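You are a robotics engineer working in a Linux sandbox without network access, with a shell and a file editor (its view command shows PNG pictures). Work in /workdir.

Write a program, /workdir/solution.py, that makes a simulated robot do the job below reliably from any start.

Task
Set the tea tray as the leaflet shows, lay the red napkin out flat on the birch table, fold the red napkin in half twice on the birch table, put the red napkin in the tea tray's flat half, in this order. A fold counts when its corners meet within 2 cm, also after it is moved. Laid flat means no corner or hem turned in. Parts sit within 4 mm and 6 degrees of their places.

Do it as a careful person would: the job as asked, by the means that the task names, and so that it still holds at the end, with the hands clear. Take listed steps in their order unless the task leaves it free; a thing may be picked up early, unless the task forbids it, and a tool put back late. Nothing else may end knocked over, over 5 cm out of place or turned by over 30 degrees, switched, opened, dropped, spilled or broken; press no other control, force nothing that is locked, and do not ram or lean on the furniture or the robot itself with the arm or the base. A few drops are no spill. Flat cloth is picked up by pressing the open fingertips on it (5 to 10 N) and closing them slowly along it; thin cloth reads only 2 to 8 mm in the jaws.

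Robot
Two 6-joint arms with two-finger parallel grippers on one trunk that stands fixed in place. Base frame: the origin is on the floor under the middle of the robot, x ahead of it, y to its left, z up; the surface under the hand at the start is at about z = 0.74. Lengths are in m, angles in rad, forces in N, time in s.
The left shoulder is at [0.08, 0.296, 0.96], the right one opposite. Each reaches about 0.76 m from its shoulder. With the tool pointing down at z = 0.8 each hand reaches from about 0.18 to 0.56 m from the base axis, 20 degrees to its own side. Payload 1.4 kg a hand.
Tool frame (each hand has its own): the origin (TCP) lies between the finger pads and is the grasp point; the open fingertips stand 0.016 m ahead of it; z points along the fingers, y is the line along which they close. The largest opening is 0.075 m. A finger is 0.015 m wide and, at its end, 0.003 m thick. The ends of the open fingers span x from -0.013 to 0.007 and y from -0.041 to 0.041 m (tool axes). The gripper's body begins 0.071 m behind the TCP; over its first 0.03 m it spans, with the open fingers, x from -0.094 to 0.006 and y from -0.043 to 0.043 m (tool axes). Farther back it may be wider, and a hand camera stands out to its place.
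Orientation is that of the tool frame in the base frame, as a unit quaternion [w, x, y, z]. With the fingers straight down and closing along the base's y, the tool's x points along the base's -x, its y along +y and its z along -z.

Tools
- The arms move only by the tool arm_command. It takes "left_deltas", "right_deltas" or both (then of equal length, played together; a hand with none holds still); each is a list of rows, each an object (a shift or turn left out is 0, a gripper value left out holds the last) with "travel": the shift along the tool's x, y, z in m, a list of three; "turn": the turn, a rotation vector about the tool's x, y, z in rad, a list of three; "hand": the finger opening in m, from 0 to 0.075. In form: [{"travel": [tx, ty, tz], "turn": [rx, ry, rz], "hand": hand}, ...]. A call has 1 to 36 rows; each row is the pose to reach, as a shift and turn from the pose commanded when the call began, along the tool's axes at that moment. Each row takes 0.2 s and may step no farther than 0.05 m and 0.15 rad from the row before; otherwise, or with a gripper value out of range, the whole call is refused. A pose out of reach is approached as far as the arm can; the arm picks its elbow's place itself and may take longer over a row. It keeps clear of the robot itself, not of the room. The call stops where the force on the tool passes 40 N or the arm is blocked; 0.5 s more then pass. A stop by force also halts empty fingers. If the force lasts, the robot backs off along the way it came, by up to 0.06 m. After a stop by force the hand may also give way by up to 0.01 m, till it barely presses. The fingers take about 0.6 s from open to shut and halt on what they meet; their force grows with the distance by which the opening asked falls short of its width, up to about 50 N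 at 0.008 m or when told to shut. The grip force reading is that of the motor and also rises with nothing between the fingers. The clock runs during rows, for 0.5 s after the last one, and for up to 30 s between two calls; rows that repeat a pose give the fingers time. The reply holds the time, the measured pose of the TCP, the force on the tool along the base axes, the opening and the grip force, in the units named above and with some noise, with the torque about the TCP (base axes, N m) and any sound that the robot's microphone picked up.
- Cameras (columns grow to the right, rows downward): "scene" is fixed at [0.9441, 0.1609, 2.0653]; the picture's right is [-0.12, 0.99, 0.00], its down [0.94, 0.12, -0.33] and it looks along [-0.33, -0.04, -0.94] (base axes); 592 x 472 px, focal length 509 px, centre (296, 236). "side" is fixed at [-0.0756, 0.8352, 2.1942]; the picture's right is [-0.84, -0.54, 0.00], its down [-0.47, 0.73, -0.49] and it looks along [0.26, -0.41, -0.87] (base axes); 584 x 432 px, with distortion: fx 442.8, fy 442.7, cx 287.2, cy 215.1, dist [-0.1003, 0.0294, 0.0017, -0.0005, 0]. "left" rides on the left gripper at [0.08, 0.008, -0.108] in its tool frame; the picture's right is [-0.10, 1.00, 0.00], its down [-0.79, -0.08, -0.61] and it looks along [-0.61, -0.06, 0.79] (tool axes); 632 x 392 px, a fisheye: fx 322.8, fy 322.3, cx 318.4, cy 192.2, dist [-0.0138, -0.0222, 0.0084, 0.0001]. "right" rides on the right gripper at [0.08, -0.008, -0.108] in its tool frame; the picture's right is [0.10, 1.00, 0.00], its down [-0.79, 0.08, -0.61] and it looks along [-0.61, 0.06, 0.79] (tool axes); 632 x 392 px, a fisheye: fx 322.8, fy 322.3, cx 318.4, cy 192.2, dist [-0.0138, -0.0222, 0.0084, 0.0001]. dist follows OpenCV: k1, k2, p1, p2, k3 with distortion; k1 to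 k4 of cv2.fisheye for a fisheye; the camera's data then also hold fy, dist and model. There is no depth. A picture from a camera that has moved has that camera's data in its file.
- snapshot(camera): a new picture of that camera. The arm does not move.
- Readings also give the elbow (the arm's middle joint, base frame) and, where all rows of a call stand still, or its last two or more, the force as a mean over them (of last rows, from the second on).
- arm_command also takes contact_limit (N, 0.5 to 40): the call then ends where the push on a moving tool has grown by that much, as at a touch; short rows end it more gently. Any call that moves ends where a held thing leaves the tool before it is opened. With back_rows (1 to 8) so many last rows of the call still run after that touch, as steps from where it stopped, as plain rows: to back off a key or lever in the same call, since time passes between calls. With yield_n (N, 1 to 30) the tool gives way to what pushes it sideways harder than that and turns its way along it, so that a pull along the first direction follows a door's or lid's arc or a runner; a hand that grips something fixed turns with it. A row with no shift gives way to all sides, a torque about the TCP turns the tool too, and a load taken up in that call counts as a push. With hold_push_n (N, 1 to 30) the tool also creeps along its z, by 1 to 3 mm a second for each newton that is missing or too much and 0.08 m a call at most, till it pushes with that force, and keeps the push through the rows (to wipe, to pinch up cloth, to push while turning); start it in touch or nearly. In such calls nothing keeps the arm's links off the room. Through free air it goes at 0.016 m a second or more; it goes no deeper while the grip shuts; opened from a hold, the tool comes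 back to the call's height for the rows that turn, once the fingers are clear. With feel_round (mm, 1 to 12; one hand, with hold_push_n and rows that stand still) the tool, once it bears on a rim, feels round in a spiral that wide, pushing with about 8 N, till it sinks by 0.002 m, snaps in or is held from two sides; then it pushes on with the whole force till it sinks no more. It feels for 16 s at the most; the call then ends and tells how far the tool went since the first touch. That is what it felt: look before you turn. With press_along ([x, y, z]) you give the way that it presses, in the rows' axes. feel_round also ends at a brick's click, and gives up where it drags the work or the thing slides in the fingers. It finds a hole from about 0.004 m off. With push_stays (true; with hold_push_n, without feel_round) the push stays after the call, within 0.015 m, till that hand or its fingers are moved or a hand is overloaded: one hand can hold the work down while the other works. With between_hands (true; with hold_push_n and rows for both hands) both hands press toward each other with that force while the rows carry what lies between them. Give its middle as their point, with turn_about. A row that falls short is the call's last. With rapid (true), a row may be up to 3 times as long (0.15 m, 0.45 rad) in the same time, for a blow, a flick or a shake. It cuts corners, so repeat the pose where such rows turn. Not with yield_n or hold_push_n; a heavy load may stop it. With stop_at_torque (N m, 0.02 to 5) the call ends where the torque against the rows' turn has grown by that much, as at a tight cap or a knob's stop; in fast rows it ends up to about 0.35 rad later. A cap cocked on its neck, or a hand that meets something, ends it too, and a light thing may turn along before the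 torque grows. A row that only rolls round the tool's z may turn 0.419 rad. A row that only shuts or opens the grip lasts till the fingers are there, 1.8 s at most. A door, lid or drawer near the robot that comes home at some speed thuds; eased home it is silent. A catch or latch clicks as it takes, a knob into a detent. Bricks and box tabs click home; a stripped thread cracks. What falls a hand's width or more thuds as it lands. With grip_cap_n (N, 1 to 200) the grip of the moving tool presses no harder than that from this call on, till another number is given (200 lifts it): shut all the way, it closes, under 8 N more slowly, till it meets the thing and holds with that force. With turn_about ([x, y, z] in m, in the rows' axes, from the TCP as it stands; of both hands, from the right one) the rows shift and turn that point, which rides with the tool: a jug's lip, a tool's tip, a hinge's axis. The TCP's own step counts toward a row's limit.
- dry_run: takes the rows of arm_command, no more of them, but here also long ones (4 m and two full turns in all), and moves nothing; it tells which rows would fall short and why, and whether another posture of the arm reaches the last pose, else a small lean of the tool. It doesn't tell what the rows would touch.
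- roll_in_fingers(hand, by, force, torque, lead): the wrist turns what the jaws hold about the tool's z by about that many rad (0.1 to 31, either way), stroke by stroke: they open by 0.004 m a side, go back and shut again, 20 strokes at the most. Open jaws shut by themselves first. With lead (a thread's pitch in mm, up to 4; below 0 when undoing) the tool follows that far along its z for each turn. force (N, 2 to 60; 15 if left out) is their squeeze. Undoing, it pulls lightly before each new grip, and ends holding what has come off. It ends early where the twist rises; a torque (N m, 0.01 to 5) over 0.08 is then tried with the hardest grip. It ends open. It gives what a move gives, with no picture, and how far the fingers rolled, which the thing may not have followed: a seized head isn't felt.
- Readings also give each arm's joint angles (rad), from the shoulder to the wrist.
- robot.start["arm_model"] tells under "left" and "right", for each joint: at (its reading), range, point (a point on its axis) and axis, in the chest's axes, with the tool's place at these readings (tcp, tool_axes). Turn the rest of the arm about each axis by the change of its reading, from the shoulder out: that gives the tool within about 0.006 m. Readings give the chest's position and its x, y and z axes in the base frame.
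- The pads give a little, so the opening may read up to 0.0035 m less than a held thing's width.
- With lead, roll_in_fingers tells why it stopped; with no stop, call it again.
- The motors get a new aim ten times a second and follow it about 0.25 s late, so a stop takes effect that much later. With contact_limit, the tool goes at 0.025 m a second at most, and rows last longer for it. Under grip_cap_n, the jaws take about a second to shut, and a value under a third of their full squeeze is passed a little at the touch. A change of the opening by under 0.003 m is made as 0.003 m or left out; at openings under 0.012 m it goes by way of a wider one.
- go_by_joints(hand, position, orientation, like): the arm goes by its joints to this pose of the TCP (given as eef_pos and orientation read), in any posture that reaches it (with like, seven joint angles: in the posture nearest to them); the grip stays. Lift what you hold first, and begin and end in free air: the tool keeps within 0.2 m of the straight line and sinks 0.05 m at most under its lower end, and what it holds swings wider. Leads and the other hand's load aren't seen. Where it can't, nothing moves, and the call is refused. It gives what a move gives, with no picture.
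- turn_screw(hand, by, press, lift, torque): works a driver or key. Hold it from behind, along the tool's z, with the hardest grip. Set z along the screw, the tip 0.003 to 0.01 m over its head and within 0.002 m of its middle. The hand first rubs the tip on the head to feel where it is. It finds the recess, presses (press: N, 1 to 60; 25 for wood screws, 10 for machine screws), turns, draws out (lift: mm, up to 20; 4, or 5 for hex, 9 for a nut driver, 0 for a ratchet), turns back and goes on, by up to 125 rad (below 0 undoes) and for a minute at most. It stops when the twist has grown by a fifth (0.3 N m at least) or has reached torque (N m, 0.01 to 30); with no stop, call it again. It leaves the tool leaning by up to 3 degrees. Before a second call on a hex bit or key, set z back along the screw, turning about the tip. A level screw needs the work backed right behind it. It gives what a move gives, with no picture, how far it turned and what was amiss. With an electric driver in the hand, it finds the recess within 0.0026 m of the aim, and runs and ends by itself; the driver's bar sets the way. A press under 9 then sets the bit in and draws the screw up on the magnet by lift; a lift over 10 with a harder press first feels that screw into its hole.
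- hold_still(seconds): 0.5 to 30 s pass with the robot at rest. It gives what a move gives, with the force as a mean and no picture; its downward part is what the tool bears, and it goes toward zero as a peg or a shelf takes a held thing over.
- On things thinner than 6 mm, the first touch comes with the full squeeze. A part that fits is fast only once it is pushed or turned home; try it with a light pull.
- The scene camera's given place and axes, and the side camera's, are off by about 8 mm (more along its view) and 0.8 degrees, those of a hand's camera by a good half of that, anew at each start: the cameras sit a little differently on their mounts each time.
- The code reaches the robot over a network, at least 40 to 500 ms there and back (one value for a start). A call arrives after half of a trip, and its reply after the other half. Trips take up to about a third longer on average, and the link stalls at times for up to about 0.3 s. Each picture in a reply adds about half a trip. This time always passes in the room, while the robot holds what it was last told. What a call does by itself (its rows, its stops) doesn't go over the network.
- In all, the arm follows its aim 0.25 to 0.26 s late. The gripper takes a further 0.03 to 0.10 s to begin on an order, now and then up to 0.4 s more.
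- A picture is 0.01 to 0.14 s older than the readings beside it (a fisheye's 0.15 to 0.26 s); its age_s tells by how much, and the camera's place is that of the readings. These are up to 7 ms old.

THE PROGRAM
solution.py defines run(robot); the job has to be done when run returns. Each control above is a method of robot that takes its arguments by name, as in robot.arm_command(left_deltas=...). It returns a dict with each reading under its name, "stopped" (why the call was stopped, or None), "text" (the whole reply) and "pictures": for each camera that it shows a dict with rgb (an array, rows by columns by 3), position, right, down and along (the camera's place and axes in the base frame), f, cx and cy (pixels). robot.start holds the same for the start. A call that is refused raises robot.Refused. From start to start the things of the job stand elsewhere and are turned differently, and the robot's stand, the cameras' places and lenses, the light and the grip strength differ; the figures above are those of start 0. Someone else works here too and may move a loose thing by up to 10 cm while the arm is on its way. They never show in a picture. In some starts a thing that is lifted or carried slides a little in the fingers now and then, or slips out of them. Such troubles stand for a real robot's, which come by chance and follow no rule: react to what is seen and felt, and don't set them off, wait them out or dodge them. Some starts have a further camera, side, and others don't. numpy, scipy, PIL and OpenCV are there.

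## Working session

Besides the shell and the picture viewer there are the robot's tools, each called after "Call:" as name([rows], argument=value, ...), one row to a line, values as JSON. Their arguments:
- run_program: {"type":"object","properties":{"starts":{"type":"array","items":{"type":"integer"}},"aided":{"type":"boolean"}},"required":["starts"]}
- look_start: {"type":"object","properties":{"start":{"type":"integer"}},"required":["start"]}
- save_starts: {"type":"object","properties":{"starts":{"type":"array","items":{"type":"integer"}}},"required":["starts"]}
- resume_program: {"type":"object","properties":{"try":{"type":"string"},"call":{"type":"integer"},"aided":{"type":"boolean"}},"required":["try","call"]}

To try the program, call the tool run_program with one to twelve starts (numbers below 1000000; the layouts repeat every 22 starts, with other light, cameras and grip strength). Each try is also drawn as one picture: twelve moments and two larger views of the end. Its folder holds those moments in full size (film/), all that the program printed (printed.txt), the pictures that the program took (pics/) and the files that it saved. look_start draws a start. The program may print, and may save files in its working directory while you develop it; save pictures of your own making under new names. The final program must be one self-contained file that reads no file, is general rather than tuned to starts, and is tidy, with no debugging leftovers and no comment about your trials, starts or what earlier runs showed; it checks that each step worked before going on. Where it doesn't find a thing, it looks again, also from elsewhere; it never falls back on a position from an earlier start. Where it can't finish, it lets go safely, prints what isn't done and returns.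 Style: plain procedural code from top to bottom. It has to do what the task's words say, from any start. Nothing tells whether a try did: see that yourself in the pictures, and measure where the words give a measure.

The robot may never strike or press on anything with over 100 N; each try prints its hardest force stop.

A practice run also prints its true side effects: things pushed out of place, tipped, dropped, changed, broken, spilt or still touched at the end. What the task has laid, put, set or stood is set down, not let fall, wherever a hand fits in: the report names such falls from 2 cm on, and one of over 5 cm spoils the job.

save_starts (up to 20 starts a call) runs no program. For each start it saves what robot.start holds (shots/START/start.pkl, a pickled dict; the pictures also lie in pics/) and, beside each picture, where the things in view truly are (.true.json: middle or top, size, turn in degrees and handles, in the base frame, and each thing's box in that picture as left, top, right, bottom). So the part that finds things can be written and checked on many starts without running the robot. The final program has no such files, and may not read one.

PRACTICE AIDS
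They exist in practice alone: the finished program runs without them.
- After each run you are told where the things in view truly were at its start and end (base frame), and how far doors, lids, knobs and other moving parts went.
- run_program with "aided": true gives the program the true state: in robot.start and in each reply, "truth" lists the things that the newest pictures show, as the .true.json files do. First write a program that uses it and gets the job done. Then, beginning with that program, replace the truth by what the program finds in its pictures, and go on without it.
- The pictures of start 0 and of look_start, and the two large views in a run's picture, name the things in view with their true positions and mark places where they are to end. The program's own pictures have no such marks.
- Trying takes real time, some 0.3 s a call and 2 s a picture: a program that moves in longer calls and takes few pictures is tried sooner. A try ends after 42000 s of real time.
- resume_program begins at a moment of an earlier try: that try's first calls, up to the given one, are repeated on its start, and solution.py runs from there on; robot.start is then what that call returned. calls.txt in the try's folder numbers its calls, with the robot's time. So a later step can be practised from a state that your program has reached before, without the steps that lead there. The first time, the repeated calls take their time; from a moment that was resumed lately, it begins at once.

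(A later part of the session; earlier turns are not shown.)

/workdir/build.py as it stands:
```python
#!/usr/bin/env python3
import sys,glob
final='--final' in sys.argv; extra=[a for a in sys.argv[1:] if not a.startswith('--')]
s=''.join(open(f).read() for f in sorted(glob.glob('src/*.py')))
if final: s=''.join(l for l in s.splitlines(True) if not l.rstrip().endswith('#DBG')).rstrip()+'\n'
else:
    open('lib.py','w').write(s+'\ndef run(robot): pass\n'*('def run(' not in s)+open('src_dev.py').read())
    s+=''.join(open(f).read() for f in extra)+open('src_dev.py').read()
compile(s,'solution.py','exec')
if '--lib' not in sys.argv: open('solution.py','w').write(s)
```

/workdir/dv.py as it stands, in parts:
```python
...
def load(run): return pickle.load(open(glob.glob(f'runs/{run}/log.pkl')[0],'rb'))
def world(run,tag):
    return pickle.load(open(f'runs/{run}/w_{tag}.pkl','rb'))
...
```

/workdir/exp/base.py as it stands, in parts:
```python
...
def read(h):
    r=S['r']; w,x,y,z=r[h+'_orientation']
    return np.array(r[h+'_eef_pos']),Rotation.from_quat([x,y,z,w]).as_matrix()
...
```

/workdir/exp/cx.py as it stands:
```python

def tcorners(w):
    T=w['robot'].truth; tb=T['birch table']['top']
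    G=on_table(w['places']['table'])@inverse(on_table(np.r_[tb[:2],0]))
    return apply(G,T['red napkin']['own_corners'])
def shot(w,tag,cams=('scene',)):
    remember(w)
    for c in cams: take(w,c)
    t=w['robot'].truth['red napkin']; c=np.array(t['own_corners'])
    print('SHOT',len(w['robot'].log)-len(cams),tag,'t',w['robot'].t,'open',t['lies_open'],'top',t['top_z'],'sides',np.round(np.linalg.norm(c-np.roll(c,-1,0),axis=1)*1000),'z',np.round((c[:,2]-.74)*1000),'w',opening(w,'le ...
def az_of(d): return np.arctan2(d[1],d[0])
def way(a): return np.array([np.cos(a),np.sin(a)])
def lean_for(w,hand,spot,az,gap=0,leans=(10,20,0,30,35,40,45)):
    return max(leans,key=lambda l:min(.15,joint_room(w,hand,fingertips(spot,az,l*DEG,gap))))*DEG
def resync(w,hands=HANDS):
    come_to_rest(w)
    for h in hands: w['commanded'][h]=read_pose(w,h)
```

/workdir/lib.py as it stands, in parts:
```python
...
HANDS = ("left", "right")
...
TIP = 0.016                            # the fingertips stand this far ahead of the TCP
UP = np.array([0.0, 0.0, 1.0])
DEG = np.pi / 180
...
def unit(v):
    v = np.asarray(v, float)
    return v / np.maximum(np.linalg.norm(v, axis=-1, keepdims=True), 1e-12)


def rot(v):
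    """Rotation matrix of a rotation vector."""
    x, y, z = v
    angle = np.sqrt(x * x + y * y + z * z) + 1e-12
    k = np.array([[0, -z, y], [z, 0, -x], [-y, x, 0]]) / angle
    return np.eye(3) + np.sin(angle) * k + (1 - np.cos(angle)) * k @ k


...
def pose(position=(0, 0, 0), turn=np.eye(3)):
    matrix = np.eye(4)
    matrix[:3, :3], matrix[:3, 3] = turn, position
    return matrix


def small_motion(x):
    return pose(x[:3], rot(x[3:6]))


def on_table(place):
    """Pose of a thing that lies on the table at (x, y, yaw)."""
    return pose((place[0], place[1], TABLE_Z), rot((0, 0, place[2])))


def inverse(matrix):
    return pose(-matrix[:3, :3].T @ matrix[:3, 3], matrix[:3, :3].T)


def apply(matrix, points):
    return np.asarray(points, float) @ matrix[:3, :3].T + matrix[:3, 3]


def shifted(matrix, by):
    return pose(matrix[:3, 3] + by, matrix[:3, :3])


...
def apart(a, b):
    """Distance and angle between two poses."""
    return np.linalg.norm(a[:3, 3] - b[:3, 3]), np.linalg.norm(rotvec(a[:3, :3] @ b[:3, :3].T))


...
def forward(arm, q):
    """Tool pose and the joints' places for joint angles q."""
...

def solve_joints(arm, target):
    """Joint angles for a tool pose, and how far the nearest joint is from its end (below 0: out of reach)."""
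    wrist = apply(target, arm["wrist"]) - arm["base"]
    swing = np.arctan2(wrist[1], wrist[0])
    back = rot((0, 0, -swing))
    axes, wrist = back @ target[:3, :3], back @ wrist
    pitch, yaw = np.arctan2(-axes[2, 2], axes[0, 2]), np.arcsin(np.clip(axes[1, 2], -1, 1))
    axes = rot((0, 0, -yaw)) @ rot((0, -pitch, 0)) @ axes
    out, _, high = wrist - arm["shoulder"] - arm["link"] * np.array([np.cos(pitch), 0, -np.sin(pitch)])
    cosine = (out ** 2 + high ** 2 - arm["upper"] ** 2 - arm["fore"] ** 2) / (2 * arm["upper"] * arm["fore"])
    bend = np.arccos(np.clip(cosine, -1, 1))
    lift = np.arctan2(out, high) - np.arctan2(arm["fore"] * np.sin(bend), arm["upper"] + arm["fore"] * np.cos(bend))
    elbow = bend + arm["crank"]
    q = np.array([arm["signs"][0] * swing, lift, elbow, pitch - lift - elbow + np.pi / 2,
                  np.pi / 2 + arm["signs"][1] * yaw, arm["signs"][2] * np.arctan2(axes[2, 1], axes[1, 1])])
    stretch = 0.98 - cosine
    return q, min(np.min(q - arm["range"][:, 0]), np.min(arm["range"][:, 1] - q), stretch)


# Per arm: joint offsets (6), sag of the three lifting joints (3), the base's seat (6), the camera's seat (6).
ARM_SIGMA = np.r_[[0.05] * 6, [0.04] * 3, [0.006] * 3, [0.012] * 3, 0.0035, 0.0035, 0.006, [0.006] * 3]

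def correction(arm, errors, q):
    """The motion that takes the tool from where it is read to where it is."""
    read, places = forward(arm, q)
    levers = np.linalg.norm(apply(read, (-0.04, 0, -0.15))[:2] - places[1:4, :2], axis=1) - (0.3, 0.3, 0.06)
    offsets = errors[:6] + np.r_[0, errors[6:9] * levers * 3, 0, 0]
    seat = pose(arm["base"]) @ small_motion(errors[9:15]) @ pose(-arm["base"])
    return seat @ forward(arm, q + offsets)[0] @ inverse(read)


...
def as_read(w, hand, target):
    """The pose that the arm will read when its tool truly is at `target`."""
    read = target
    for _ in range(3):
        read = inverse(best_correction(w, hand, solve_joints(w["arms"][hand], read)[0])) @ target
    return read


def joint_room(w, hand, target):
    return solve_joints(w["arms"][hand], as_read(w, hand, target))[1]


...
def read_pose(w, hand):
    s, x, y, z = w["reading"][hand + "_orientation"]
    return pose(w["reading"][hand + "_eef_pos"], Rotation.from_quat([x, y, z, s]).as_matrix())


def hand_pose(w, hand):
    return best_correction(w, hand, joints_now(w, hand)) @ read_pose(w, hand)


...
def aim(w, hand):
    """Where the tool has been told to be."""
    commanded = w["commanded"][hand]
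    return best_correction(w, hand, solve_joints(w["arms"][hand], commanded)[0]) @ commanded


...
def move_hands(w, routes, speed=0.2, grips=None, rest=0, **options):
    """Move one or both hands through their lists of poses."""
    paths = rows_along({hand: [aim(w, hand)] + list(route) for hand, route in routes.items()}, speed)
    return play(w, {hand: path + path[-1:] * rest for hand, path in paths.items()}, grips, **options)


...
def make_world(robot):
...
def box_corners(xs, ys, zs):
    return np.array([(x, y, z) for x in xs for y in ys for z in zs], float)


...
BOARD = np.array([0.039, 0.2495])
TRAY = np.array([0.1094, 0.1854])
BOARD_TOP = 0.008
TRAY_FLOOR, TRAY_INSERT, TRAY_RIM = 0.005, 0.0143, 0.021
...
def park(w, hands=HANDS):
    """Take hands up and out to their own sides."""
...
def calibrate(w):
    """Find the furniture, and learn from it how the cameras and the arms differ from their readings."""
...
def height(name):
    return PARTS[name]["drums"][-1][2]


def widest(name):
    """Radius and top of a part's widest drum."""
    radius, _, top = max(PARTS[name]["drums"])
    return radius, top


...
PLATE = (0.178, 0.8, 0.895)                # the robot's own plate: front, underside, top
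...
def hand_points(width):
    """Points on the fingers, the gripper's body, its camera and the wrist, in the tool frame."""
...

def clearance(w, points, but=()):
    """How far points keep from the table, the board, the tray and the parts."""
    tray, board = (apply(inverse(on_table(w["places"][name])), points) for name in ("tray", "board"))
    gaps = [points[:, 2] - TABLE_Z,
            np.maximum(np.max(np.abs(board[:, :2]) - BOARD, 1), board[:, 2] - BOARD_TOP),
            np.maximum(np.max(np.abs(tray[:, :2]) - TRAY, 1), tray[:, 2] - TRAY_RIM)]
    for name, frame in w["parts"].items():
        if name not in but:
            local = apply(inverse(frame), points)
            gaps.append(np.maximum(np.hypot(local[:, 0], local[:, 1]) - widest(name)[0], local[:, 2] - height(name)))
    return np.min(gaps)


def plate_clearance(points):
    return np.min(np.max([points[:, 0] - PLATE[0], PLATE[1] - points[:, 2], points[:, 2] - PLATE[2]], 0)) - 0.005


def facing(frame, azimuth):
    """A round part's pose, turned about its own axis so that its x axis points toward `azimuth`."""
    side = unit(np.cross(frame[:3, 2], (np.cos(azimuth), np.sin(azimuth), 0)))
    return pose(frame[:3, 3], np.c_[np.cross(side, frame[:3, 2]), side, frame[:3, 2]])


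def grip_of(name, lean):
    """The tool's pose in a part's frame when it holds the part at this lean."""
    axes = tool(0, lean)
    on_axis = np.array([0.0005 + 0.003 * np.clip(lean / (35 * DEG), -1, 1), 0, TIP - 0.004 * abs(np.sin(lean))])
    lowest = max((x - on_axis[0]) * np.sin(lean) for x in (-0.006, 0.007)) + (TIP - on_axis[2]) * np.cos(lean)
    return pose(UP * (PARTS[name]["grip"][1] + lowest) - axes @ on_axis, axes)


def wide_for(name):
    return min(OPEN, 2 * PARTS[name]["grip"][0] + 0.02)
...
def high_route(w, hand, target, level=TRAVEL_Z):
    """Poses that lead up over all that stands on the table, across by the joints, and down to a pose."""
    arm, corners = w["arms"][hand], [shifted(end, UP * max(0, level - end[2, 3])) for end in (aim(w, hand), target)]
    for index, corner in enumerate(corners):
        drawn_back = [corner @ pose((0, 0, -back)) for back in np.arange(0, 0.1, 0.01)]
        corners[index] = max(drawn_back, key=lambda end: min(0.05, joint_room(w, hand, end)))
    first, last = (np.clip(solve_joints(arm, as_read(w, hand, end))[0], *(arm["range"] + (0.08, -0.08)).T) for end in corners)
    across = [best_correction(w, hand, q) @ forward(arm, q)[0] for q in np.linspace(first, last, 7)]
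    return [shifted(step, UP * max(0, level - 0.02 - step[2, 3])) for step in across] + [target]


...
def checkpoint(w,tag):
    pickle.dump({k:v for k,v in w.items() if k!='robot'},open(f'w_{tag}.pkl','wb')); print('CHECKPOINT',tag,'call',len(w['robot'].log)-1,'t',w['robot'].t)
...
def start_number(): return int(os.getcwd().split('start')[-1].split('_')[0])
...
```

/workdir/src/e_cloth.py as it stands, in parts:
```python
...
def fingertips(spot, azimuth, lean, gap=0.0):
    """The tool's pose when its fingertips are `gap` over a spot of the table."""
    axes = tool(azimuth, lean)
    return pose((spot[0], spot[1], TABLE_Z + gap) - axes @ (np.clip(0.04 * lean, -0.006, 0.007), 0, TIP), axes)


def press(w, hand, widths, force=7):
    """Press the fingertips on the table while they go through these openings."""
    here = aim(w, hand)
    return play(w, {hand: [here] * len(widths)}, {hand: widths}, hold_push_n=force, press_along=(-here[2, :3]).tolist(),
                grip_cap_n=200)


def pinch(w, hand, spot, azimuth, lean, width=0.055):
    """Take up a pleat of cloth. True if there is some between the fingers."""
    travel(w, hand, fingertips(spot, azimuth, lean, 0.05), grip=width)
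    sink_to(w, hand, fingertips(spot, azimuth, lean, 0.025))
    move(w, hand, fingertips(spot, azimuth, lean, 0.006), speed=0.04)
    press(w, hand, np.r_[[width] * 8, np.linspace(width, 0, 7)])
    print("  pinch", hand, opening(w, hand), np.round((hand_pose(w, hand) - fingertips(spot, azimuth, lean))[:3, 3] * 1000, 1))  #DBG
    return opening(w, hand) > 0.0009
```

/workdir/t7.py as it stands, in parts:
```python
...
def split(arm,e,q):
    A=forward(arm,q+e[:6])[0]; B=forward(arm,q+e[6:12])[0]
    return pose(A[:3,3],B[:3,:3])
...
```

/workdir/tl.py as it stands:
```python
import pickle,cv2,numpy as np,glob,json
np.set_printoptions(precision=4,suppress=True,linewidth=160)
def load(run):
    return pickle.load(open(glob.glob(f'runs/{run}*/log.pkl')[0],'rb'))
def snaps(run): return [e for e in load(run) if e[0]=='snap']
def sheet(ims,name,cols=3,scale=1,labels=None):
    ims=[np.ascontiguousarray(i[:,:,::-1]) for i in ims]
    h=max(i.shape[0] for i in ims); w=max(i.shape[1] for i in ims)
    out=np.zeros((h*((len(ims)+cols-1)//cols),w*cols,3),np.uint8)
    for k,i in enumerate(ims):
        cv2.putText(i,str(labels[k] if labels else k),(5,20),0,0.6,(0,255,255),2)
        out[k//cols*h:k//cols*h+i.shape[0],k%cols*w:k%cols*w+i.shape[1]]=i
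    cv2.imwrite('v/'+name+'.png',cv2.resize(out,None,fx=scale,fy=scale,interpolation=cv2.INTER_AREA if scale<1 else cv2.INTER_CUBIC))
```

```bash
cd /workdir && grep -h "SHOT\|pinch\|!!\|CHECK" runs/015_*/dbg.txt | cut -c1-170; python3 cs.py 015 all scene,left,right 7 .85
```

```text
CHECKPOINT cal call 31 t 59.2
SHOT 32 start t 59.2 open 0.36 top 0.795 sides [ 91. 145. 265. 145.] z [24.  1.  1.  1.] w 0.075 0.075
  pinch right 0.002 [ 1.1 -1.  -4.6]
SHOT 41 pinched t 81.5 open 0.35 top 0.795 sides [ 90. 121. 236. 145.] z [24.  1.  0.  1.] w 0.075 0.002
  !! 42 87.1 ['left hand out of reach, approached as far as the arm can: row 23 (row 23: the arm would meet the other arm; short by 0.006 m and 0.017 rad)']
  !! 43 88.0 ['left hand out of reach, approached as far as the arm can: row 1 (row 1: the arm would meet the other arm; short by 0.017 m and 0.017 rad)']
  !! 44 88.9 ['left hand out of reach, approached as far as the arm can: row 1 (row 1: the arm would meet the other arm; short by 0.017 m and 0.017 rad)']
  pinch left 0.0018 [ 11.2 -13.6  -5.7]
SHOT 51 pinched t 101.8 open 0.33 top 0.793 sides [ 89. 121. 218. 139.] z [23.  1.  0.  6.] w 0.0018 0.002
SHOT 55 lifted t 106.2 open 0.31 top 0.822 sides [ 88. 121. 213. 131.] z [21.  1. 50. 36.] w 0.0018 0.002
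SHOT 59 hang t 111.8 open 0.16 top 1.109 sides [286. 228. 258. 213.] z [113. 117. 337. 324.] w 0.0018 0.002
  !! 62 114.2 ["left hand out of reach, approached as far as the arm can: row 3 (row 3: the arm can't take that pose from this posture; short by 0.012 m and 0.0 rad)", "r
SHOT 64 half t 117.1 open 0.36 top 0.918 sides [276. 185. 283. 162.] z [ 17.   9. 146. 154.] w 0.0018 0.002
SHOT 66 laid t 120.5 open 0.77 top 0.774 sides [300. 246. 282. 269.] z [ 1.  9.  3. 26.] w 0.0018 0.002
SHOT 74 released t 131.4 open 0.83 top 0.769 sides [300. 261. 300. 277.] z [1. 9. 1. 1.] w 0.065 0.065
SHOT 77 flat t 136.2 open 0.83 top 0.769 sides [300. 261. 300. 277.] z [1. 9. 1. 1.] w 0.0749 0.075
CHECKPOINT flat call 77 t 136.2
CHECKPOINT cal call 31 t 60.9
SHOT 32 start t 60.9 open 0.36 top 0.795 sides [ 91. 145. 264. 145.] z [24.  1.  1.  1.] w 0.075 0.075
  pinch right 0.0015 [ 1.1  0.5 -6.8]
SHOT 41 pinched t 83.3 open 0.36 top 0.79 sides [ 89. 118. 231. 178.] z [22.  1.  0.  1.] w 0.075 0.0015
  pinch left 0.0019 [  8.9 -12.7  -4.4]
SHOT 50 pinched t 102.5 open 0.33 top 0.792 sides [ 90. 118. 212. 151.] z [23.  1.  0.  1.] w 0.0019 0.0015
SHOT 54 lifted t 107.2 open 0.31 top 0.833 sides [ 77. 135. 233. 136.] z [ 4.  1. 71. 36.] w 0.0019 0.0015
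SHOT 58 hang t 113.0 open 0.14 top 1.105 sides [235. 236. 250. 194.] z [126. 119. 351. 315.] w 0.0019 0.0015
  !! 61 115.3 ["left hand out of reach, approached as far as the arm can: row 3 (row 3: the arm can't take that pose from this posture; short by 0.01 m and 0.0 rad)", "ri
SHOT 63 half t 118.2 open 0.29 top 0.918 sides [250. 162. 274. 177.] z [  1.   0. 155. 131.] w 0.0019 0.0015
  !! 64 121.3 ["right hand out of reach, approached as far as the arm can: row 10 (row 10: the arm would meet the robot's body; short by 0.006 m and 0.0 rad)"]
SHOT 65 laid t 121.3 open 0.72 top 0.776 sides [254. 203. 285. 242.] z [ 1.  1. 16.  1.] w 0.0019 0.0015
  !! 68 123.2 ["right hand out of reach, approached as far as the arm can: row 1 (row 1: the arm would meet the robot's body; short by 0.004 m and 0.0 rad)"]
SHOT 73 released t 129.1 open 0.73 top 0.769 sides [259. 208. 307. 248.] z [1. 1. 2. 1.] w 0.0552 0.0552
SHOT 76 flat t 134.1 open 0.73 top 0.769 sides [259. 208. 307. 248.] z [1. 1. 2. 1.] w 0.075 0.075
CHECKPOINT flat call 76 t 134.1
```

View /workdir/v/a.png

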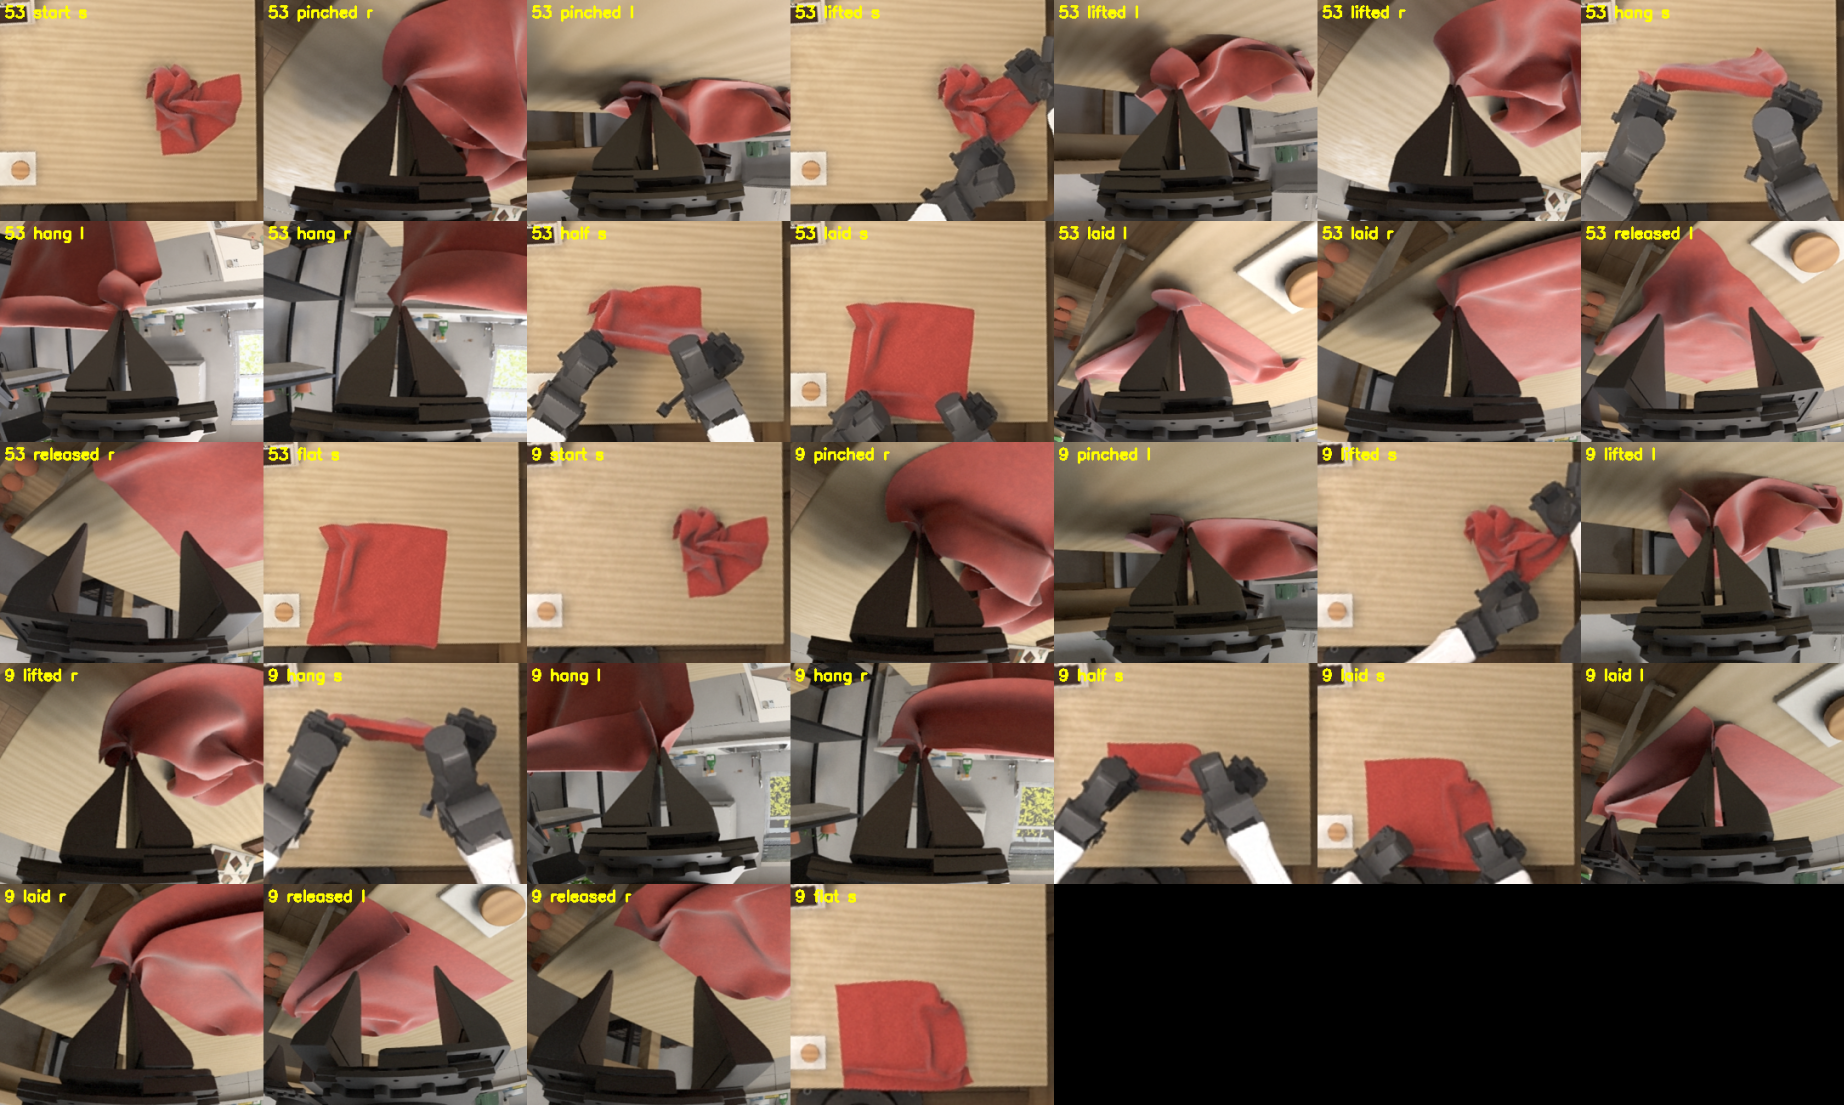

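```bash
cd /workdir
python3 - <<'E'
s=open('/workdir/src/e_cloth.py').read()
s=s.replace("def pinch(w, hand, spot, azimuth, lean, width=0.055):","def pinch(w, hand, spot, azimuth, lean, width=0.055, force=7):").replace("np.linspace(width, 0, 7)])","np.linspace(width, 0, 7)], force)")
s+='''

def hand_mark(w, hand, target, width=0.055):
    """A mark for a pose at the table: 1 where the arm is well within its range and clear of things, below 0 if it isn't."""
    points = hand_points(width)
    points = apply(target, points[points[:, 2] < -0.015])
    return min(1.0, joint_room(w, hand, target) / 0.15, clearance(w, points) / 0.008, plate_clearance(points) / 0.01)


def reaching(w, hand, target):
    """A pose in the air, with the fingers pointed farther outward if the arm needs that."""
    tip = apply(target, UP * TIP)
    axis = unit(np.cross(tip - w["arms"][hand]["base"], UP))
    poses = [pose(tip) @ pose(turn=rot(axis * pitch)) @ pose(-tip) @ target for pitch in np.arange(0, 75, 5) * DEG]
    return max(poses, key=lambda candidate: min(0.15, joint_room(w, hand, candidate)))
'''
open('/workdir/src/e_cloth.py','w').write(s)
E
cat >> exp/cx.py <<'E'
def best_tool(w,h,spot,az,both=True):
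    return max(((a,l*DEG) for a in ((az,az+np.pi) if both else (az,)) for l in (0,10,20,30,35,40,45,-10)),key=lambda t:hand_mark(w,h,fingertips(spot,*t))-.2*abs(t[1]))
def lay(w,ends,d,run,high,tag=None):
    d=np.r_[d,0]
    R={h:[reaching(w,h,shifted(e,d*run*s+UP*(high*s+.01))) for s in (1,.75,.5,.25)]+[shifted(e,.01*UP)] for h,e in ends.items()}
    move_hands(w,{h:[reaching(w,h,shifted(aim(w,h),UP*high*s)) for s in (.3,1)]+R[h][:1] for h in ends},speed=.15,rest=3)
    resync(w,list(ends))
    if len(ends)>1: print('  apart',round(apart(hand_pose(w,'left')@pose(UP*TIP),hand_pose(w,'right')@pose(UP*TIP))[0],3),round(apart(R['left'][0]@pose(UP*TIP),R['right'][0]@pose(UP*TIP))[0],3))
    if tag: shot(w,tag,('scene',)+tuple(ends))
    move_hands(w,{h:R[h][1:] for h in ends},speed=.12,rest=1)
def up(w,hands,by=.07): move_hands(w,{h:[shifted(aim(w,h),by*UP)] for h in hands},speed=.1); resync(w,hands)
E
cat > exp/c3.py <<'E'
def run(robot):
    w=make_world(robot); calibrate(w); checkpoint(w,'cal'); k=start_number()//22
    tb=w['places']['table']; near=tb[0]-.4; y=tb[1]-.26
    # style: spot (in from top hem, in from side hem), tool azimuth for the left corner (mirrored for the right)
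    styles=[(.025,.025,45),(.014,.014,45),(.012,.025,0),(.025,.012,90),(.015,.012,90)]
    for trial in range(7):
        c=tcorners(w)[:,:2]; a,b,az=styles[[k,k,k,k,k,(k+1)%5,4][trial]]; force=[7,7,5,4,3,5,5][trial]
        along=unit(c[3]-c[2]); inw=np.array([along[1],-along[0]]); ends={}; ok=True
        for h,s,i in (('right',-1,2),('left',1,3)):
            if trial==0: inw=way((175 if h=='right' else 0)*DEG*0+(85 if h=='right' else 0)*DEG); along=np.array([-inw[1],inw[0]])
            p=c[i]+a*inw-s*b*along; e=(near+.06+a,y+s*(.15-b+(0 if az==90 else -.012)+.008))
            turn=az_of(inw); opts=[]
            for f in (0,np.pi):
                t0=best_tool(w,h,p,turn+s*az*DEG+f,False); t1=best_tool(w,h,e,s*az*DEG+f,False)
                opts.append((min(hand_mark(w,h,fingertips(p,*t0)),hand_mark(w,h,fingertips(e,*t1)))-.2*(t0[1]+t1[1]),t0,t1))
            m,t0,t1=max(opts)
            if trial==0 and h=='left': t0=best_tool(w,h,p,-60*DEG,False)
            print('plan',h,round(m,2),np.round(np.r_[t0,t1]/DEG))
            ok&=pinch(w,h,p,*t0,force=force); ends[h]=fingertips(e,*t1)
        if ok: lay(w,ends,way(0),.3,.28,'hang')
        for h in HANDS: press(w,h,np.r_[[0]*6,np.linspace(0,.055,4)],3)
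        up(w,HANDS); park(w); shot(w,'flat'); print('TRIAL',trial,a,b,az,force,ok); checkpoint(w,f'flat{trial}')
E
./build.py exp/cx.py exp/c3.py
```

```text
(no output)
```

Call:
run_program(starts=[9,31,53,75], aided=true)

```text
start 9: the program ran to its end; ended at 443 s after 233 calls; force stops 0; side effects: none; picture: runs/016_start9/film.png
truly, at the start (base frame, m): wooden tea tray middle [0.502, 0.376, 0.751], turned -91.0 degrees; tea cup middle [0.284, 0.558, 0.784], turned 169.0 degrees; mint tea tin middle [0.285, 0.292, 0.778], turned 147.0 degrees; sugar pot middle [0.276, 0.215, 0.77], turned 24.0 degrees; tea infuser middle [0.315, 0.46, 0.775], turned -90.0 degrees; cup lid middle [0.266, 0.382, 0.761], turned -172.0 degrees; sugar pot lid middle [0.315, 0.127, 0.757], turned -90.0 degrees; red napkin middle [0.469, -0.254, 0.758], its own corners [[0.477, -0.165, 0.764], [0.503, -0.249, 0.741], [0.53, -0.391, 0.741], [0.34, -0.208, 0.741]], 36% lying open; birch table top [0.63, 0.17, 0.74], turned -90.0 degrees; tea tray's flat half top [0.501, 0.3, 0.745], turned -91.0 degrees; drying board middle [0.315, 0.34, 0.744], turned -90.0 degrees
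truly, at the end (base frame, m): wooden tea tray middle [0.502, 0.376, 0.751], turned -91.0 degrees; tea cup middle [0.284, 0.558, 0.784], turned 169.0 degrees; mint tea tin middle [0.285, 0.292, 0.778], turned 147.0 degrees; sugar pot middle [0.276, 0.215, 0.77], turned 24.0 degrees; tea infuser middle [0.315, 0.46, 0.775], turned -90.0 degrees; cup lid middle [0.266, 0.382, 0.761], turned -172.0 degrees; sugar pot lid middle [0.315, 0.127, 0.757], turned -90.0 degrees; red napkin middle [0.451, -0.212, 0.763], its own corners [[0.579, -0.173, 0.741], [0.567, -0.211, 0.747], [0.339, -0.257, 0.765], [0.503, -0.128, 0.751]], 29% lying open; birch table top [0.63, 0.17, 0.74], turned -90.0 degrees; tea tray's flat half top [0.501, 0.3, 0.745], turned -91.0 degrees; moisture meter middle [0.25, -0.617, 0.91], turned 90.0 degrees; copper watering jug middle [0.038, -0.681, 0.962], turned -70.0 degrees; drying board middle [0.315, 0.34, 0.744], turned -90.0 degrees; seedling tray middle [0.52, -0.66, 0.934], turned 90.0 degrees; soaking bowl middle [-0.17, -0.63, 0.928], turned 90.0 degrees

start 31: the program ran to its end; ended at 502 s after 233 calls; force stops 1, the hardest at 43 N; side effects: none; picture: runs/016_start31/film.png
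truly, at the start (base frame, m): wooden tea tray middle [0.502, 0.376, 0.751], turned -91.0 degrees; tea cup middle [0.284, 0.558, 0.784], turned 169.0 degrees; mint tea tin middle [0.285, 0.292, 0.778], turned 147.0 degrees; sugar pot middle [0.276, 0.215, 0.77], turned 24.0 degrees; tea infuser middle [0.315, 0.46, 0.775], turned -90.0 degrees; cup lid middle [0.266, 0.382, 0.761], turned -172.0 degrees; sugar pot lid middle [0.315, 0.127, 0.757], turned -90.0 degrees; red napkin middle [0.469, -0.253, 0.758], its own corners [[0.477, -0.165, 0.764], [0.503, -0.249, 0.741], [0.531, -0.391, 0.741], [0.34, -0.208, 0.741]], 36% lying open; birch table top [0.63, 0.17, 0.74], turned -90.0 degrees; tea tray's flat half top [0.501, 0.3, 0.745], turned -91.0 degrees; drying board middle [0.315, 0.34, 0.744], turned -90.0 degrees
truly, at the end (base frame, m): wooden tea tray middle [0.502, 0.376, 0.751], turned -91.0 degrees; tea cup middle [0.285, 0.57, 0.784], turned 168.0 degrees; mint tea tin middle [0.281, 0.304, 0.778], turned 147.0 degrees; sugar pot middle [0.27, 0.227, 0.77], turned 24.0 degrees; tea infuser middle [0.314, 0.471, 0.775], turned -90.0 degrees; cup lid middle [0.26, 0.391, 0.76], turned -160.0 degrees; sugar pot lid middle [0.308, 0.138, 0.757], turned -91.0 degrees; red napkin middle [0.478, -0.212, 0.757], its own corners [[0.577, -0.112, 0.751], [0.495, -0.302, 0.752], [0.355, -0.266, 0.747], [0.521, -0.233, 0.741]], 26% lying open; birch table top [0.63, 0.17, 0.74], turned -90.0 degrees; tea tray's flat half top [0.501, 0.3, 0.745], turned -91.0 degrees; moisture meter middle [0.25, -0.617, 0.91], turned 90.0 degrees; copper watering jug middle [0.038, -0.681, 0.962], turned -70.0 degrees; drying board middle [0.311, 0.355, 0.744], turned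 -92.0 degrees; seedling tray middle [0.52, -0.66, 0.934], turned 90.0 degrees; soaking bowl middle [-0.17, -0.63, 0.928], turned 90.0 degrees

start 53: the program ran to its end; ended at 411 s after 217 calls; force stops 0; side effects: none; picture: runs/016_start53/film.png
truly, at the start (base frame, m): wooden tea tray middle [0.502, 0.376, 0.751], turned -91.0 degrees; tea cup middle [0.284, 0.558, 0.784], turned 169.0 degrees; mint tea tin middle [0.285, 0.292, 0.778], turned 147.0 degrees; sugar pot middle [0.276, 0.215, 0.77], turned 24.0 degrees; tea infuser middle [0.315, 0.46, 0.775], turned -90.0 degrees; cup lid middle [0.266, 0.382, 0.761], turned -172.0 degrees; sugar pot lid middle [0.315, 0.127, 0.757], turned -90.0 degrees; red napkin middle [0.469, -0.253, 0.758], its own corners [[0.477, -0.165, 0.764], [0.503, -0.249, 0.741], [0.531, -0.391, 0.741], [0.34, -0.208, 0.741]], 36% lying open; birch table top [0.63, 0.17, 0.74], turned -90.0 degrees; tea tray's flat half top [0.501, 0.3, 0.745], turned -91.0 degrees; drying board middle [0.315, 0.34, 0.744], turned -90.0 degrees
truly, at the end (base frame, m): wooden tea tray middle [0.502, 0.376, 0.751], turned -91.0 degrees; tea cup middle [0.284, 0.558, 0.784], turned 169.0 degrees; mint tea tin middle [0.285, 0.292, 0.778], turned 147.0 degrees; sugar pot middle [0.276, 0.215, 0.77], turned 24.0 degrees; tea infuser middle [0.315, 0.46, 0.775], turned -90.0 degrees; cup lid middle [0.266, 0.382, 0.761], turned -172.0 degrees; sugar pot lid middle [0.315, 0.127, 0.757], turned -90.0 degrees; red napkin middle [0.556, -0.283, 0.755], its own corners [[0.443, -0.192, 0.741], [0.618, -0.29, 0.741], [0.585, -0.295, 0.754], [0.618, -0.396, 0.75]], 31% lying open; birch table top [0.63, 0.17,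 0.74], turned -90.0 degrees; tea tray's flat half top [0.501, 0.3, 0.745], turned -91.0 degrees; moisture meter middle [0.25, -0.617, 0.91], turned 90.0 degrees; copper watering jug middle [0.038, -0.681, 0.962], turned -70.0 degrees; drying board middle [0.315, 0.34, 0.744], turned -90.0 degrees; seedling tray middle [0.52, -0.66, 0.934], turned 90.0 degrees

start 75: the program ran to its end; ended at 513 s after 226 calls; force stops 0; side effects: none; picture: runs/016_start75/film.png
truly, at the start (base frame, m): wooden tea tray middle [0.502, 0.376, 0.751], turned -91.0 degrees; tea cup middle [0.284, 0.558, 0.784], turned 169.0 degrees; mint tea tin middle [0.285, 0.292, 0.778], turned 147.0 degrees; sugar pot middle [0.276, 0.215, 0.77], turned 24.0 degrees; tea infuser middle [0.315, 0.46, 0.775], turned -90.0 degrees; cup lid middle [0.266, 0.382, 0.761], turned -172.0 degrees; sugar pot lid middle [0.315, 0.127, 0.757], turned -90.0 degrees; red napkin middle [0.469, -0.253, 0.758], its own corners [[0.477, -0.165, 0.764], [0.503, -0.249, 0.741], [0.531, -0.391, 0.741], [0.34, -0.208, 0.741]], 36% lying open; birch table top [0.63, 0.17, 0.74], turned -90.0 degrees; tea tray's flat half top [0.501, 0.3, 0.745], turned -91.0 degrees; drying board middle [0.315, 0.34, 0.744], turned -90.0 degrees
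truly, at the end (base frame, m): wooden tea tray middle [0.502, 0.376, 0.751], turned -91.0 degrees; tea cup middle [0.284, 0.558, 0.784], turned 169.0 degrees; mint tea tin middle [0.285, 0.292, 0.778], turned 147.0 degrees; sugar pot middle [0.276, 0.215, 0.77], turned 24.0 degrees; tea infuser middle [0.315, 0.46, 0.775], turned -90.0 degrees; cup lid middle [0.265, 0.382, 0.761], turned -172.0 degrees; sugar pot lid middle [0.309, 0.156, 0.757], turned -90.0 degrees; red napkin middle [0.415, 0.017, 0.748], its own corners [[0.431, 0.191, 0.741], [0.396, 0.061, 0.744], [0.551, -0.076, 0.741], [0.501, -0.003, 0.743]], 43% lying open; tea tray's flat half top [0.501, 0.3, 0.745], turned -91.0 degrees; tea tray leaflet middle [0.74, 0.303, 0.873], turned -87.0 degrees; drying board middle [0.315, 0.34, 0.744], turned -90.0 degrees
```

```bash
cd /workdir && for s in 9 53; do echo $s; grep -h "SHOT.* flat\|pinch\|!!\|plan\|apart\|TRIAL" runs/016_start$s/dbg.txt | sed 's/approached as far as the arm can//; s/hand out of reach//' | cut -c1-125 | head -30; done; python3 cs.py 016 flat scene 7 .7
```

```text
9
plan right 1.0 [ 40.   0. -45.   0.]
  pinch right 0.0081 [-0.7  0.  -3. ]
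plan left -3.44 [-60.  35. 225.   0.]
  !! 40 93.0 ['left , : row 23 (row 23: the arm would meet the other arm; short by 0.015 m and 0.017 rad)', 'the left forearm
  !! 41 93.9 ['left , : row 1 (row 1: the arm would meet the other arm; short by 0.011 m and 0.017 rad)', 'the left forearm l
  !! 42 94.9 ['left , : row 1 (row 1: the arm would meet the other arm; short by 0.009 m and 0.017 rad)', 'the left forearm l
  !! 43 96.1 ['the right forearm leant on something, up to 5 N']
  !! 44 97.2 ['left , : row 2 (row 2: the arm would meet the other arm; short by 0.01 m and 0.0 rad)', 'the left forearm lean
  !! 45 98.4 ['the left forearm leant on something, up to 6 N']
  !! 46 99.3 ['left , : row 1 (row 1: the arm would meet the other arm; short by 0.003 m and 0.0 rad)', 'the right forearm le
  !! 47 100.3 ["left , : row 1 (row 1: the arm would meet the robot's body; short by 0.0 m and 0.0 rad)", 'the left forearm l
  pinch left 0.0549 [ -6.8  26.8 160.8]
  !! 48 102.6 ['left , : row 4 (row 4: the arm would meet the other arm; short by 0.009 m and 0.017 rad)', 'right hand out of
  apart 0.274 0.242
SHOT 60 flat t 128.9 open 0.35 top 0.792 sides [ 88. 108. 233. 158.] z [24.  1.  1.  1.] w 0.0747 0.075
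TRIAL 0 0.025 0.025 45 7 True
plan right 1.0 [  9.   0. -45.   0.]
  pinch right 0.0019 [-0.7 -6.7 -2.3]
plan left 0.88 [279.  35. 225.   0.]
  !! 69 155.3 ['left , : row 23 (row 23: the arm would meet the other arm; short by 0.022 m and 0.017 rad)']
  !! 70 156.3 ['left , : row 1 (row 1: the arm would meet the other arm; short by 0.013 m and 0.035 rad)']
  !! 71 157.2 ['left , : row 1 (row 1: the arm would meet the other arm; short by 0.013 m and 0.035 rad)']
  !! 73 159.3 ['left , : row 1 (row 1: the arm would meet the other arm; short by 0.004 m and 0.0 rad)']
  !! 76 162.7 ['left , : row 1 (row 1: the arm would meet the other arm; short by 0.005 m and 0.0 rad)']
  !! 77 163.6 ["left , : row 1 (row 1: the arm would meet the robot's body; short by 0.0 m and 0.0 rad)"]
  pinch left 0.0549 [  5.7  11.5 132.8]
  apart 0.24 0.242
SHOT 90 flat t 198.5 open 0.36 top 0.781 sides [ 76. 174. 214. 125.] z [ 1. 20.  8.  7.] w 0.075 0.0747
TRIAL 1 0.025 0.025 45 7 True
plan right 1.0 [ 57.   0. 135.   0.]
53
plan right 1.0 [85.  0.  0.  0.]
  pinch right 0.002 [-5.8 -1.4 -5.4]
plan left -0.72 [-60.  35.   0.   0.]
  !! 40 91.0 ['left , : row 23 (row 23: the arm would meet the other arm; short by 0.034 m and 0.052 rad)']
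  !! 41 91.9 ['left , : row 1 (row 1: the arm would meet the other arm; short by 0.016 m and 0.035 rad)']
  !! 42 92.8 ['left , : row 1 (row 1: the arm would meet the other arm; short by 0.016 m and 0.017 rad)']
  !! 44 95.0 ['left , : row 2 (row 2: the arm would meet the other arm; short by 0.007 m and 0.0 rad)']
  !! 46 97.1 ['left , : row 1 (row 1: the arm would meet the other arm; short by 0.004 m and 0.0 rad)']
  pinch left 0.0 [ 18.3  36.9 111.1]
SHOT 54 flat t 116.7 open 0.37 top 0.792 sides [ 89. 144. 261. 154.] z [24.  1.  1.  1.] w 0.075 0.0749
TRIAL 0 0.012 0.025 0 7 False
plan right 1.0 [48.  0.  0.  0.]
  pinch right 0.0018 [-6.4  1.5 -4.4]
plan left -2.14 [228.  45. 180. -10.]
  !! 63 139.8 ["left , : row 28 (row 28: the arm can't take that pose from this posture; short by 0.018 m and 0.017 rad)"]
  !! 64 140.9 ["left , : row 2 (row 2: the arm can't take that pose from this posture; short by 0.037 m and 0.035 rad)"]
  !! 65 142.0 ["left , : row 2 (row 2: the arm can't take that pose from this posture; short by 0.03 m and 0.017 rad)"]
  !! 67 144.4 ["left , : row 3 (row 3: the arm can't take that pose from this posture; short by 0.008 m and 0.0 rad)"]
  !! 69 146.8 ["left , : row 3 (row 3: the arm can't take that pose from this posture; short by 0.008 m and 0.0 rad)"]
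  pinch left 0.0 [-26.6  36.5  49.6]
  !! 76 163.2 ["left , : row 2 (row 2: the arm can't take that pose from this posture; short by 0.01 m and 0.0 rad)", 'right 
SHOT 77 flat t 163.2 open 0.37 top 0.792 sides [ 89. 140. 260. 158.] z [22.  1.  1.  1.] w 0.075 0.0749
TRIAL 1 0.012 0.025 0 7 False
plan right 1.0 [50.  0.  0.  0.]
  pinch right 0.0018 [-7.2  2.  -4. ]
plan left -1.82 [230.  45. 180. -10.]
  !! 86 179.5 ["left , : row 2 (row 2: the arm can't take that pose from this posture; short by 0.03 m and 0.017 rad)"]
  !! 87 180.6 ["left , : row 2 (row 2: the arm can't take that pose from this posture; short by 0.04 m and 0.035 rad)"]
  !! 88 181.7 ["left , : row 2 (row 2: the arm can't take that pose from this posture; short by 0.029 m and 0.0 rad)"]
  !! 90 184.1 ["left , : row 3 (row 3: the arm can't take that pose from this posture; short by 0.008 m and 0.0 rad)"]
```

```bash
cd /workdir && cp lib.py lib_old.py && python3 - <<'E'
a=open('src/a_base.py').read()
i=a.index('def solve_joints'); j=a.index('# Per arm:')
a=a[:i]+'''def solve_joints(arm, target):
    """Joint angles for a tool pose, or for each of many. Out of reach, the elbow's bend comes out below zero."""
    wrist = np.moveaxis(target[..., :3, :3] @ arm["wrist"] + target[..., :3, 3] - arm["base"], -1, 0)
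    swing = np.arctan2(wrist[1], wrist[0])
    x, y, z = np.moveaxis(target[..., :3, 1:3], (-2, -1), (0, 1))
    x, y = np.cos(swing) * x + np.sin(swing) * y, np.cos(swing) * y - np.sin(swing) * x
    pitch, yaw = np.arctan2(-z[1], x[1]), np.arcsin(np.clip(y[1], -1, 1))
    roll = np.arctan2(np.sin(pitch) * x[0] + np.cos(pitch) * z[0],
                      np.cos(yaw) * y[0] - np.sin(yaw) * (np.cos(pitch) * x[0] - np.sin(pitch) * z[0]))
    out = np.hypot(wrist[0], wrist[1]) - arm["shoulder"][0] - arm["link"] * np.cos(pitch)
    high = wrist[2] - arm["shoulder"][2] + arm["link"] * np.sin(pitch)
    cosine = (out ** 2 + high ** 2 - arm["upper"] ** 2 - arm["fore"] ** 2) / (2 * arm["upper"] * arm["fore"])
    bend = np.arccos(np.clip(cosine, -1, 1))
    lift = np.arctan2(out, high) - np.arctan2(arm["fore"] * np.sin(bend), arm["upper"] + arm["fore"] * np.cos(bend))
    elbow = bend + arm["crank"]
    return np.stack([arm["signs"][0] * swing, lift, elbow - np.maximum(cosine - 1, 0), pitch - lift - elbow + np.pi / 2,
                     np.pi / 2 + arm["signs"][1] * yaw, arm["signs"][2] * roll], -1)


'''+a[j:]
a=a.replace('''    seat = pose(arm["base"]) @ small_motion(errors[9:15]) @ pose(-arm["base"])
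    return seat @ forward''','''    return base_seat(arm, errors) @ forward''')
a=a.replace('''def correction(arm''','''def base_seat(arm, errors):
    return pose(arm["base"]) @ small_motion(errors[9:15]) @ pose(-arm["base"])


def correction(arm''')
a=a.replace('solve_joints(w["arms"][hand], read)[0]','solve_joints(w["arms"][hand], read)').replace('solve_joints(w["arms"][hand], commanded)[0]','solve_joints(w["arms"][hand], commanded)')
a=a.replace('''    return solve_joints(w["arms"][hand], as_read(w, hand, target))[1]
''','''    """How far the arm is from being stretched out and its joints from their ends (below 0: out of reach)."""
    arm, errors = w["arms"][hand], w["errors"][hand]
    q = solve_joints(arm, inverse(base_seat(arm, errors)) @ target)
    bend = q[..., 2] - arm["crank"] - max(errors[2], 0)
    ends = np.minimum(q - errors[:6] - arm["range"][:, 0], arm["range"][:, 1] - q + errors[:6]).min(-1)
    return np.minimum(ends, 0.98 - np.cos(np.maximum(bend, 0)) + np.minimum(bend, 0))
''')
open('src/a_base.py','w').write(a)
s=open('src/d_parts.py').read()
s=s.replace("solve_joints(arm, as_read(w, hand, end))[0]","solve_joints(arm, as_read(w, hand, end))")
i=s.index('def clearance'); j=s.index('def facing')
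s=s[:i]+'''def clearance(w, points, but=()):
    """How far a set of points, or each of many sets, keeps from the table and from what stands on it."""
    tray, board = (apply(inverse(on_table(w["places"][name])), points) for name in ("tray", "board"))
    gaps = [tray[..., 2],
            np.maximum(np.max(np.abs(board[..., :2]) - BOARD, -1), board[..., 2] - BOARD_TOP),
            np.maximum(np.max(np.abs(tray[..., :2]) - TRAY, -1), tray[..., 2] - TRAY_RIM)]
    for name, frame in w["parts"].items():
        if name not in but:
            x, y, z = np.moveaxis(apply(inverse(frame), points), -1, 0)
            gaps.append(np.maximum(np.hypot(x, y) - widest(name)[0], z - height(name)))
    return np.min(gaps, (0, -1))


def plate_clearance(points):
    x, _, z = np.moveaxis(points, -1, 0)
    return np.max([x - PLATE[0], PLATE[1] - z, z - PLATE[2]], 0).min(-1) - 0.005


def arms_apart(w, poses):
    """How far the two arms keep from each other with their tools at these poses."""
    balls = []
    for hand in HANDS:
        arm = w["arms"][hand]
        chain = np.vstack([forward(arm, solve_joints(arm, poses[hand]))[1][1:5], apply(poses[hand], (-0.044, 0, -0.1))])
        links = np.vstack([np.linspace(a, b, 8) for a, b in zip(chain, chain[1:])])
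        tips = apply(poses[hand], HAND_POINTS)
        balls.append(np.vstack([np.c_[links, np.full(len(links), 0.035)], np.c_[tips, np.zeros(len(tips))]]))
    left, right = balls[0][:, None], balls[1]
    return np.min(np.linalg.norm(left[..., :3] - right[:, :3], axis=-1) - left[..., 3] - right[:, 3])


'''+s[j:]
s=s.replace('''def clearance(w, points, but=()):''','''HAND_POINTS = np.vstack([box_corners((0.102,), (-0.023, 0.023), (-0.104, -0.132)), (0.05, 0, -0.12),
                         box_corners((-0.094, 0.008), (-0.05, 0.05), (-0.062, -0.1)),
                         box_corners((0,), (-0.035, 0.035), (0, -0.03))])


def clearance(w, points, but=()):''')
open('src/d_parts.py','w').write(s)
E
./build.py --lib; cat > t27.py <<'E'
from dv import *
import lib_old as O
w=world('016_start9','cal'); rng=np.random.default_rng(0); E=[]
for k in range(400):
    t=fingertips(rng.uniform((.25,-.3),(.65,.3)),rng.uniform(-2,2),rng.uniform(0,.8),.01)
    a,b=O.joint_room(w,'left',t),joint_room(w,'left',t)
    if 0<a<.3: E.append((b-a,abs(O.solve_joints(w['arms']['left'],t)[0]-solve_joints(w['arms']['left'],t)).max()))
print(len(E),np.mean(E,0),np.std(E,0),np.abs(E).max(0))
for run in ('015_start53','016_start9','016_start53','016_start31','016_start75'):
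    w=world(run,'cal'); log=load(run); M=[];Le=[];P=[]
    for n,kw,r in log:
        if n=='arm_command':
            w['reading']=r
            if 'meet the other arm' in r['text']: M.append(arms_apart(w,{h:read_pose(w,h) for h in HANDS}))
            if 'leant' in r['text']: Le.append(arms_apart(w,{h:hand_pose(w,h) for h in HANDS}))
            for h in HANDS:
                if any(h+' hand out' in l and "robot's body" in l for l in r['text'].split('\n')): P.append(plate_clearance(apply(read_pose(w,h),HAND_POINTS)))
    print(run,'meet',np.round(np.sort(M)*1000),'leant',np.round(np.array(Le)*1000),'body',np.round(np.array(P)*1000))
E
python3 t27.py
```

```text
56 [0.0007 0.    ] [0.0133 0.    ] [0.0485 0.    ]
015_start53 meet [48. 48. 49.] leant [] body []
016_start9 meet [ 9. 10. 11. 11. 17. 18. 19. 19. 19. 19. 19. 19. 19. 20. 20. 21. 22. 22. 23. 23. 23. 23. 23. 24. 24. 24. 25. 26. 27. 27. 27. 27. 27. 29. 29. 31. 31. 36. 39. 39. 39. 41.
 41. 41. 41. 42.] leant [ 37.  35.  35.  35.  36.  36.  38.  15.  14.  41.  17.  17.  19. 558.  14.  29.  24.  26.  30.  59.] body [ 75. 126. 146. 131. 137. 165. 161. 129. 168. 100.]
016_start53 meet [-15. -15. -14. -12. -12.  35.  35.  37.  38.  42.  42.  43.  46.  46.] leant [36. 38. 34. 34. 34. 78.] body [101. 316.]
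016_start31 meet [ 5.  6.  6.  7. 12. 12. 16. 28.] leant [  9.   9.   8. 141.] body [61. 84.]
016_start75 meet [30. 30. 30. 30. 36.] leant [23.] body [219. 268.]
```

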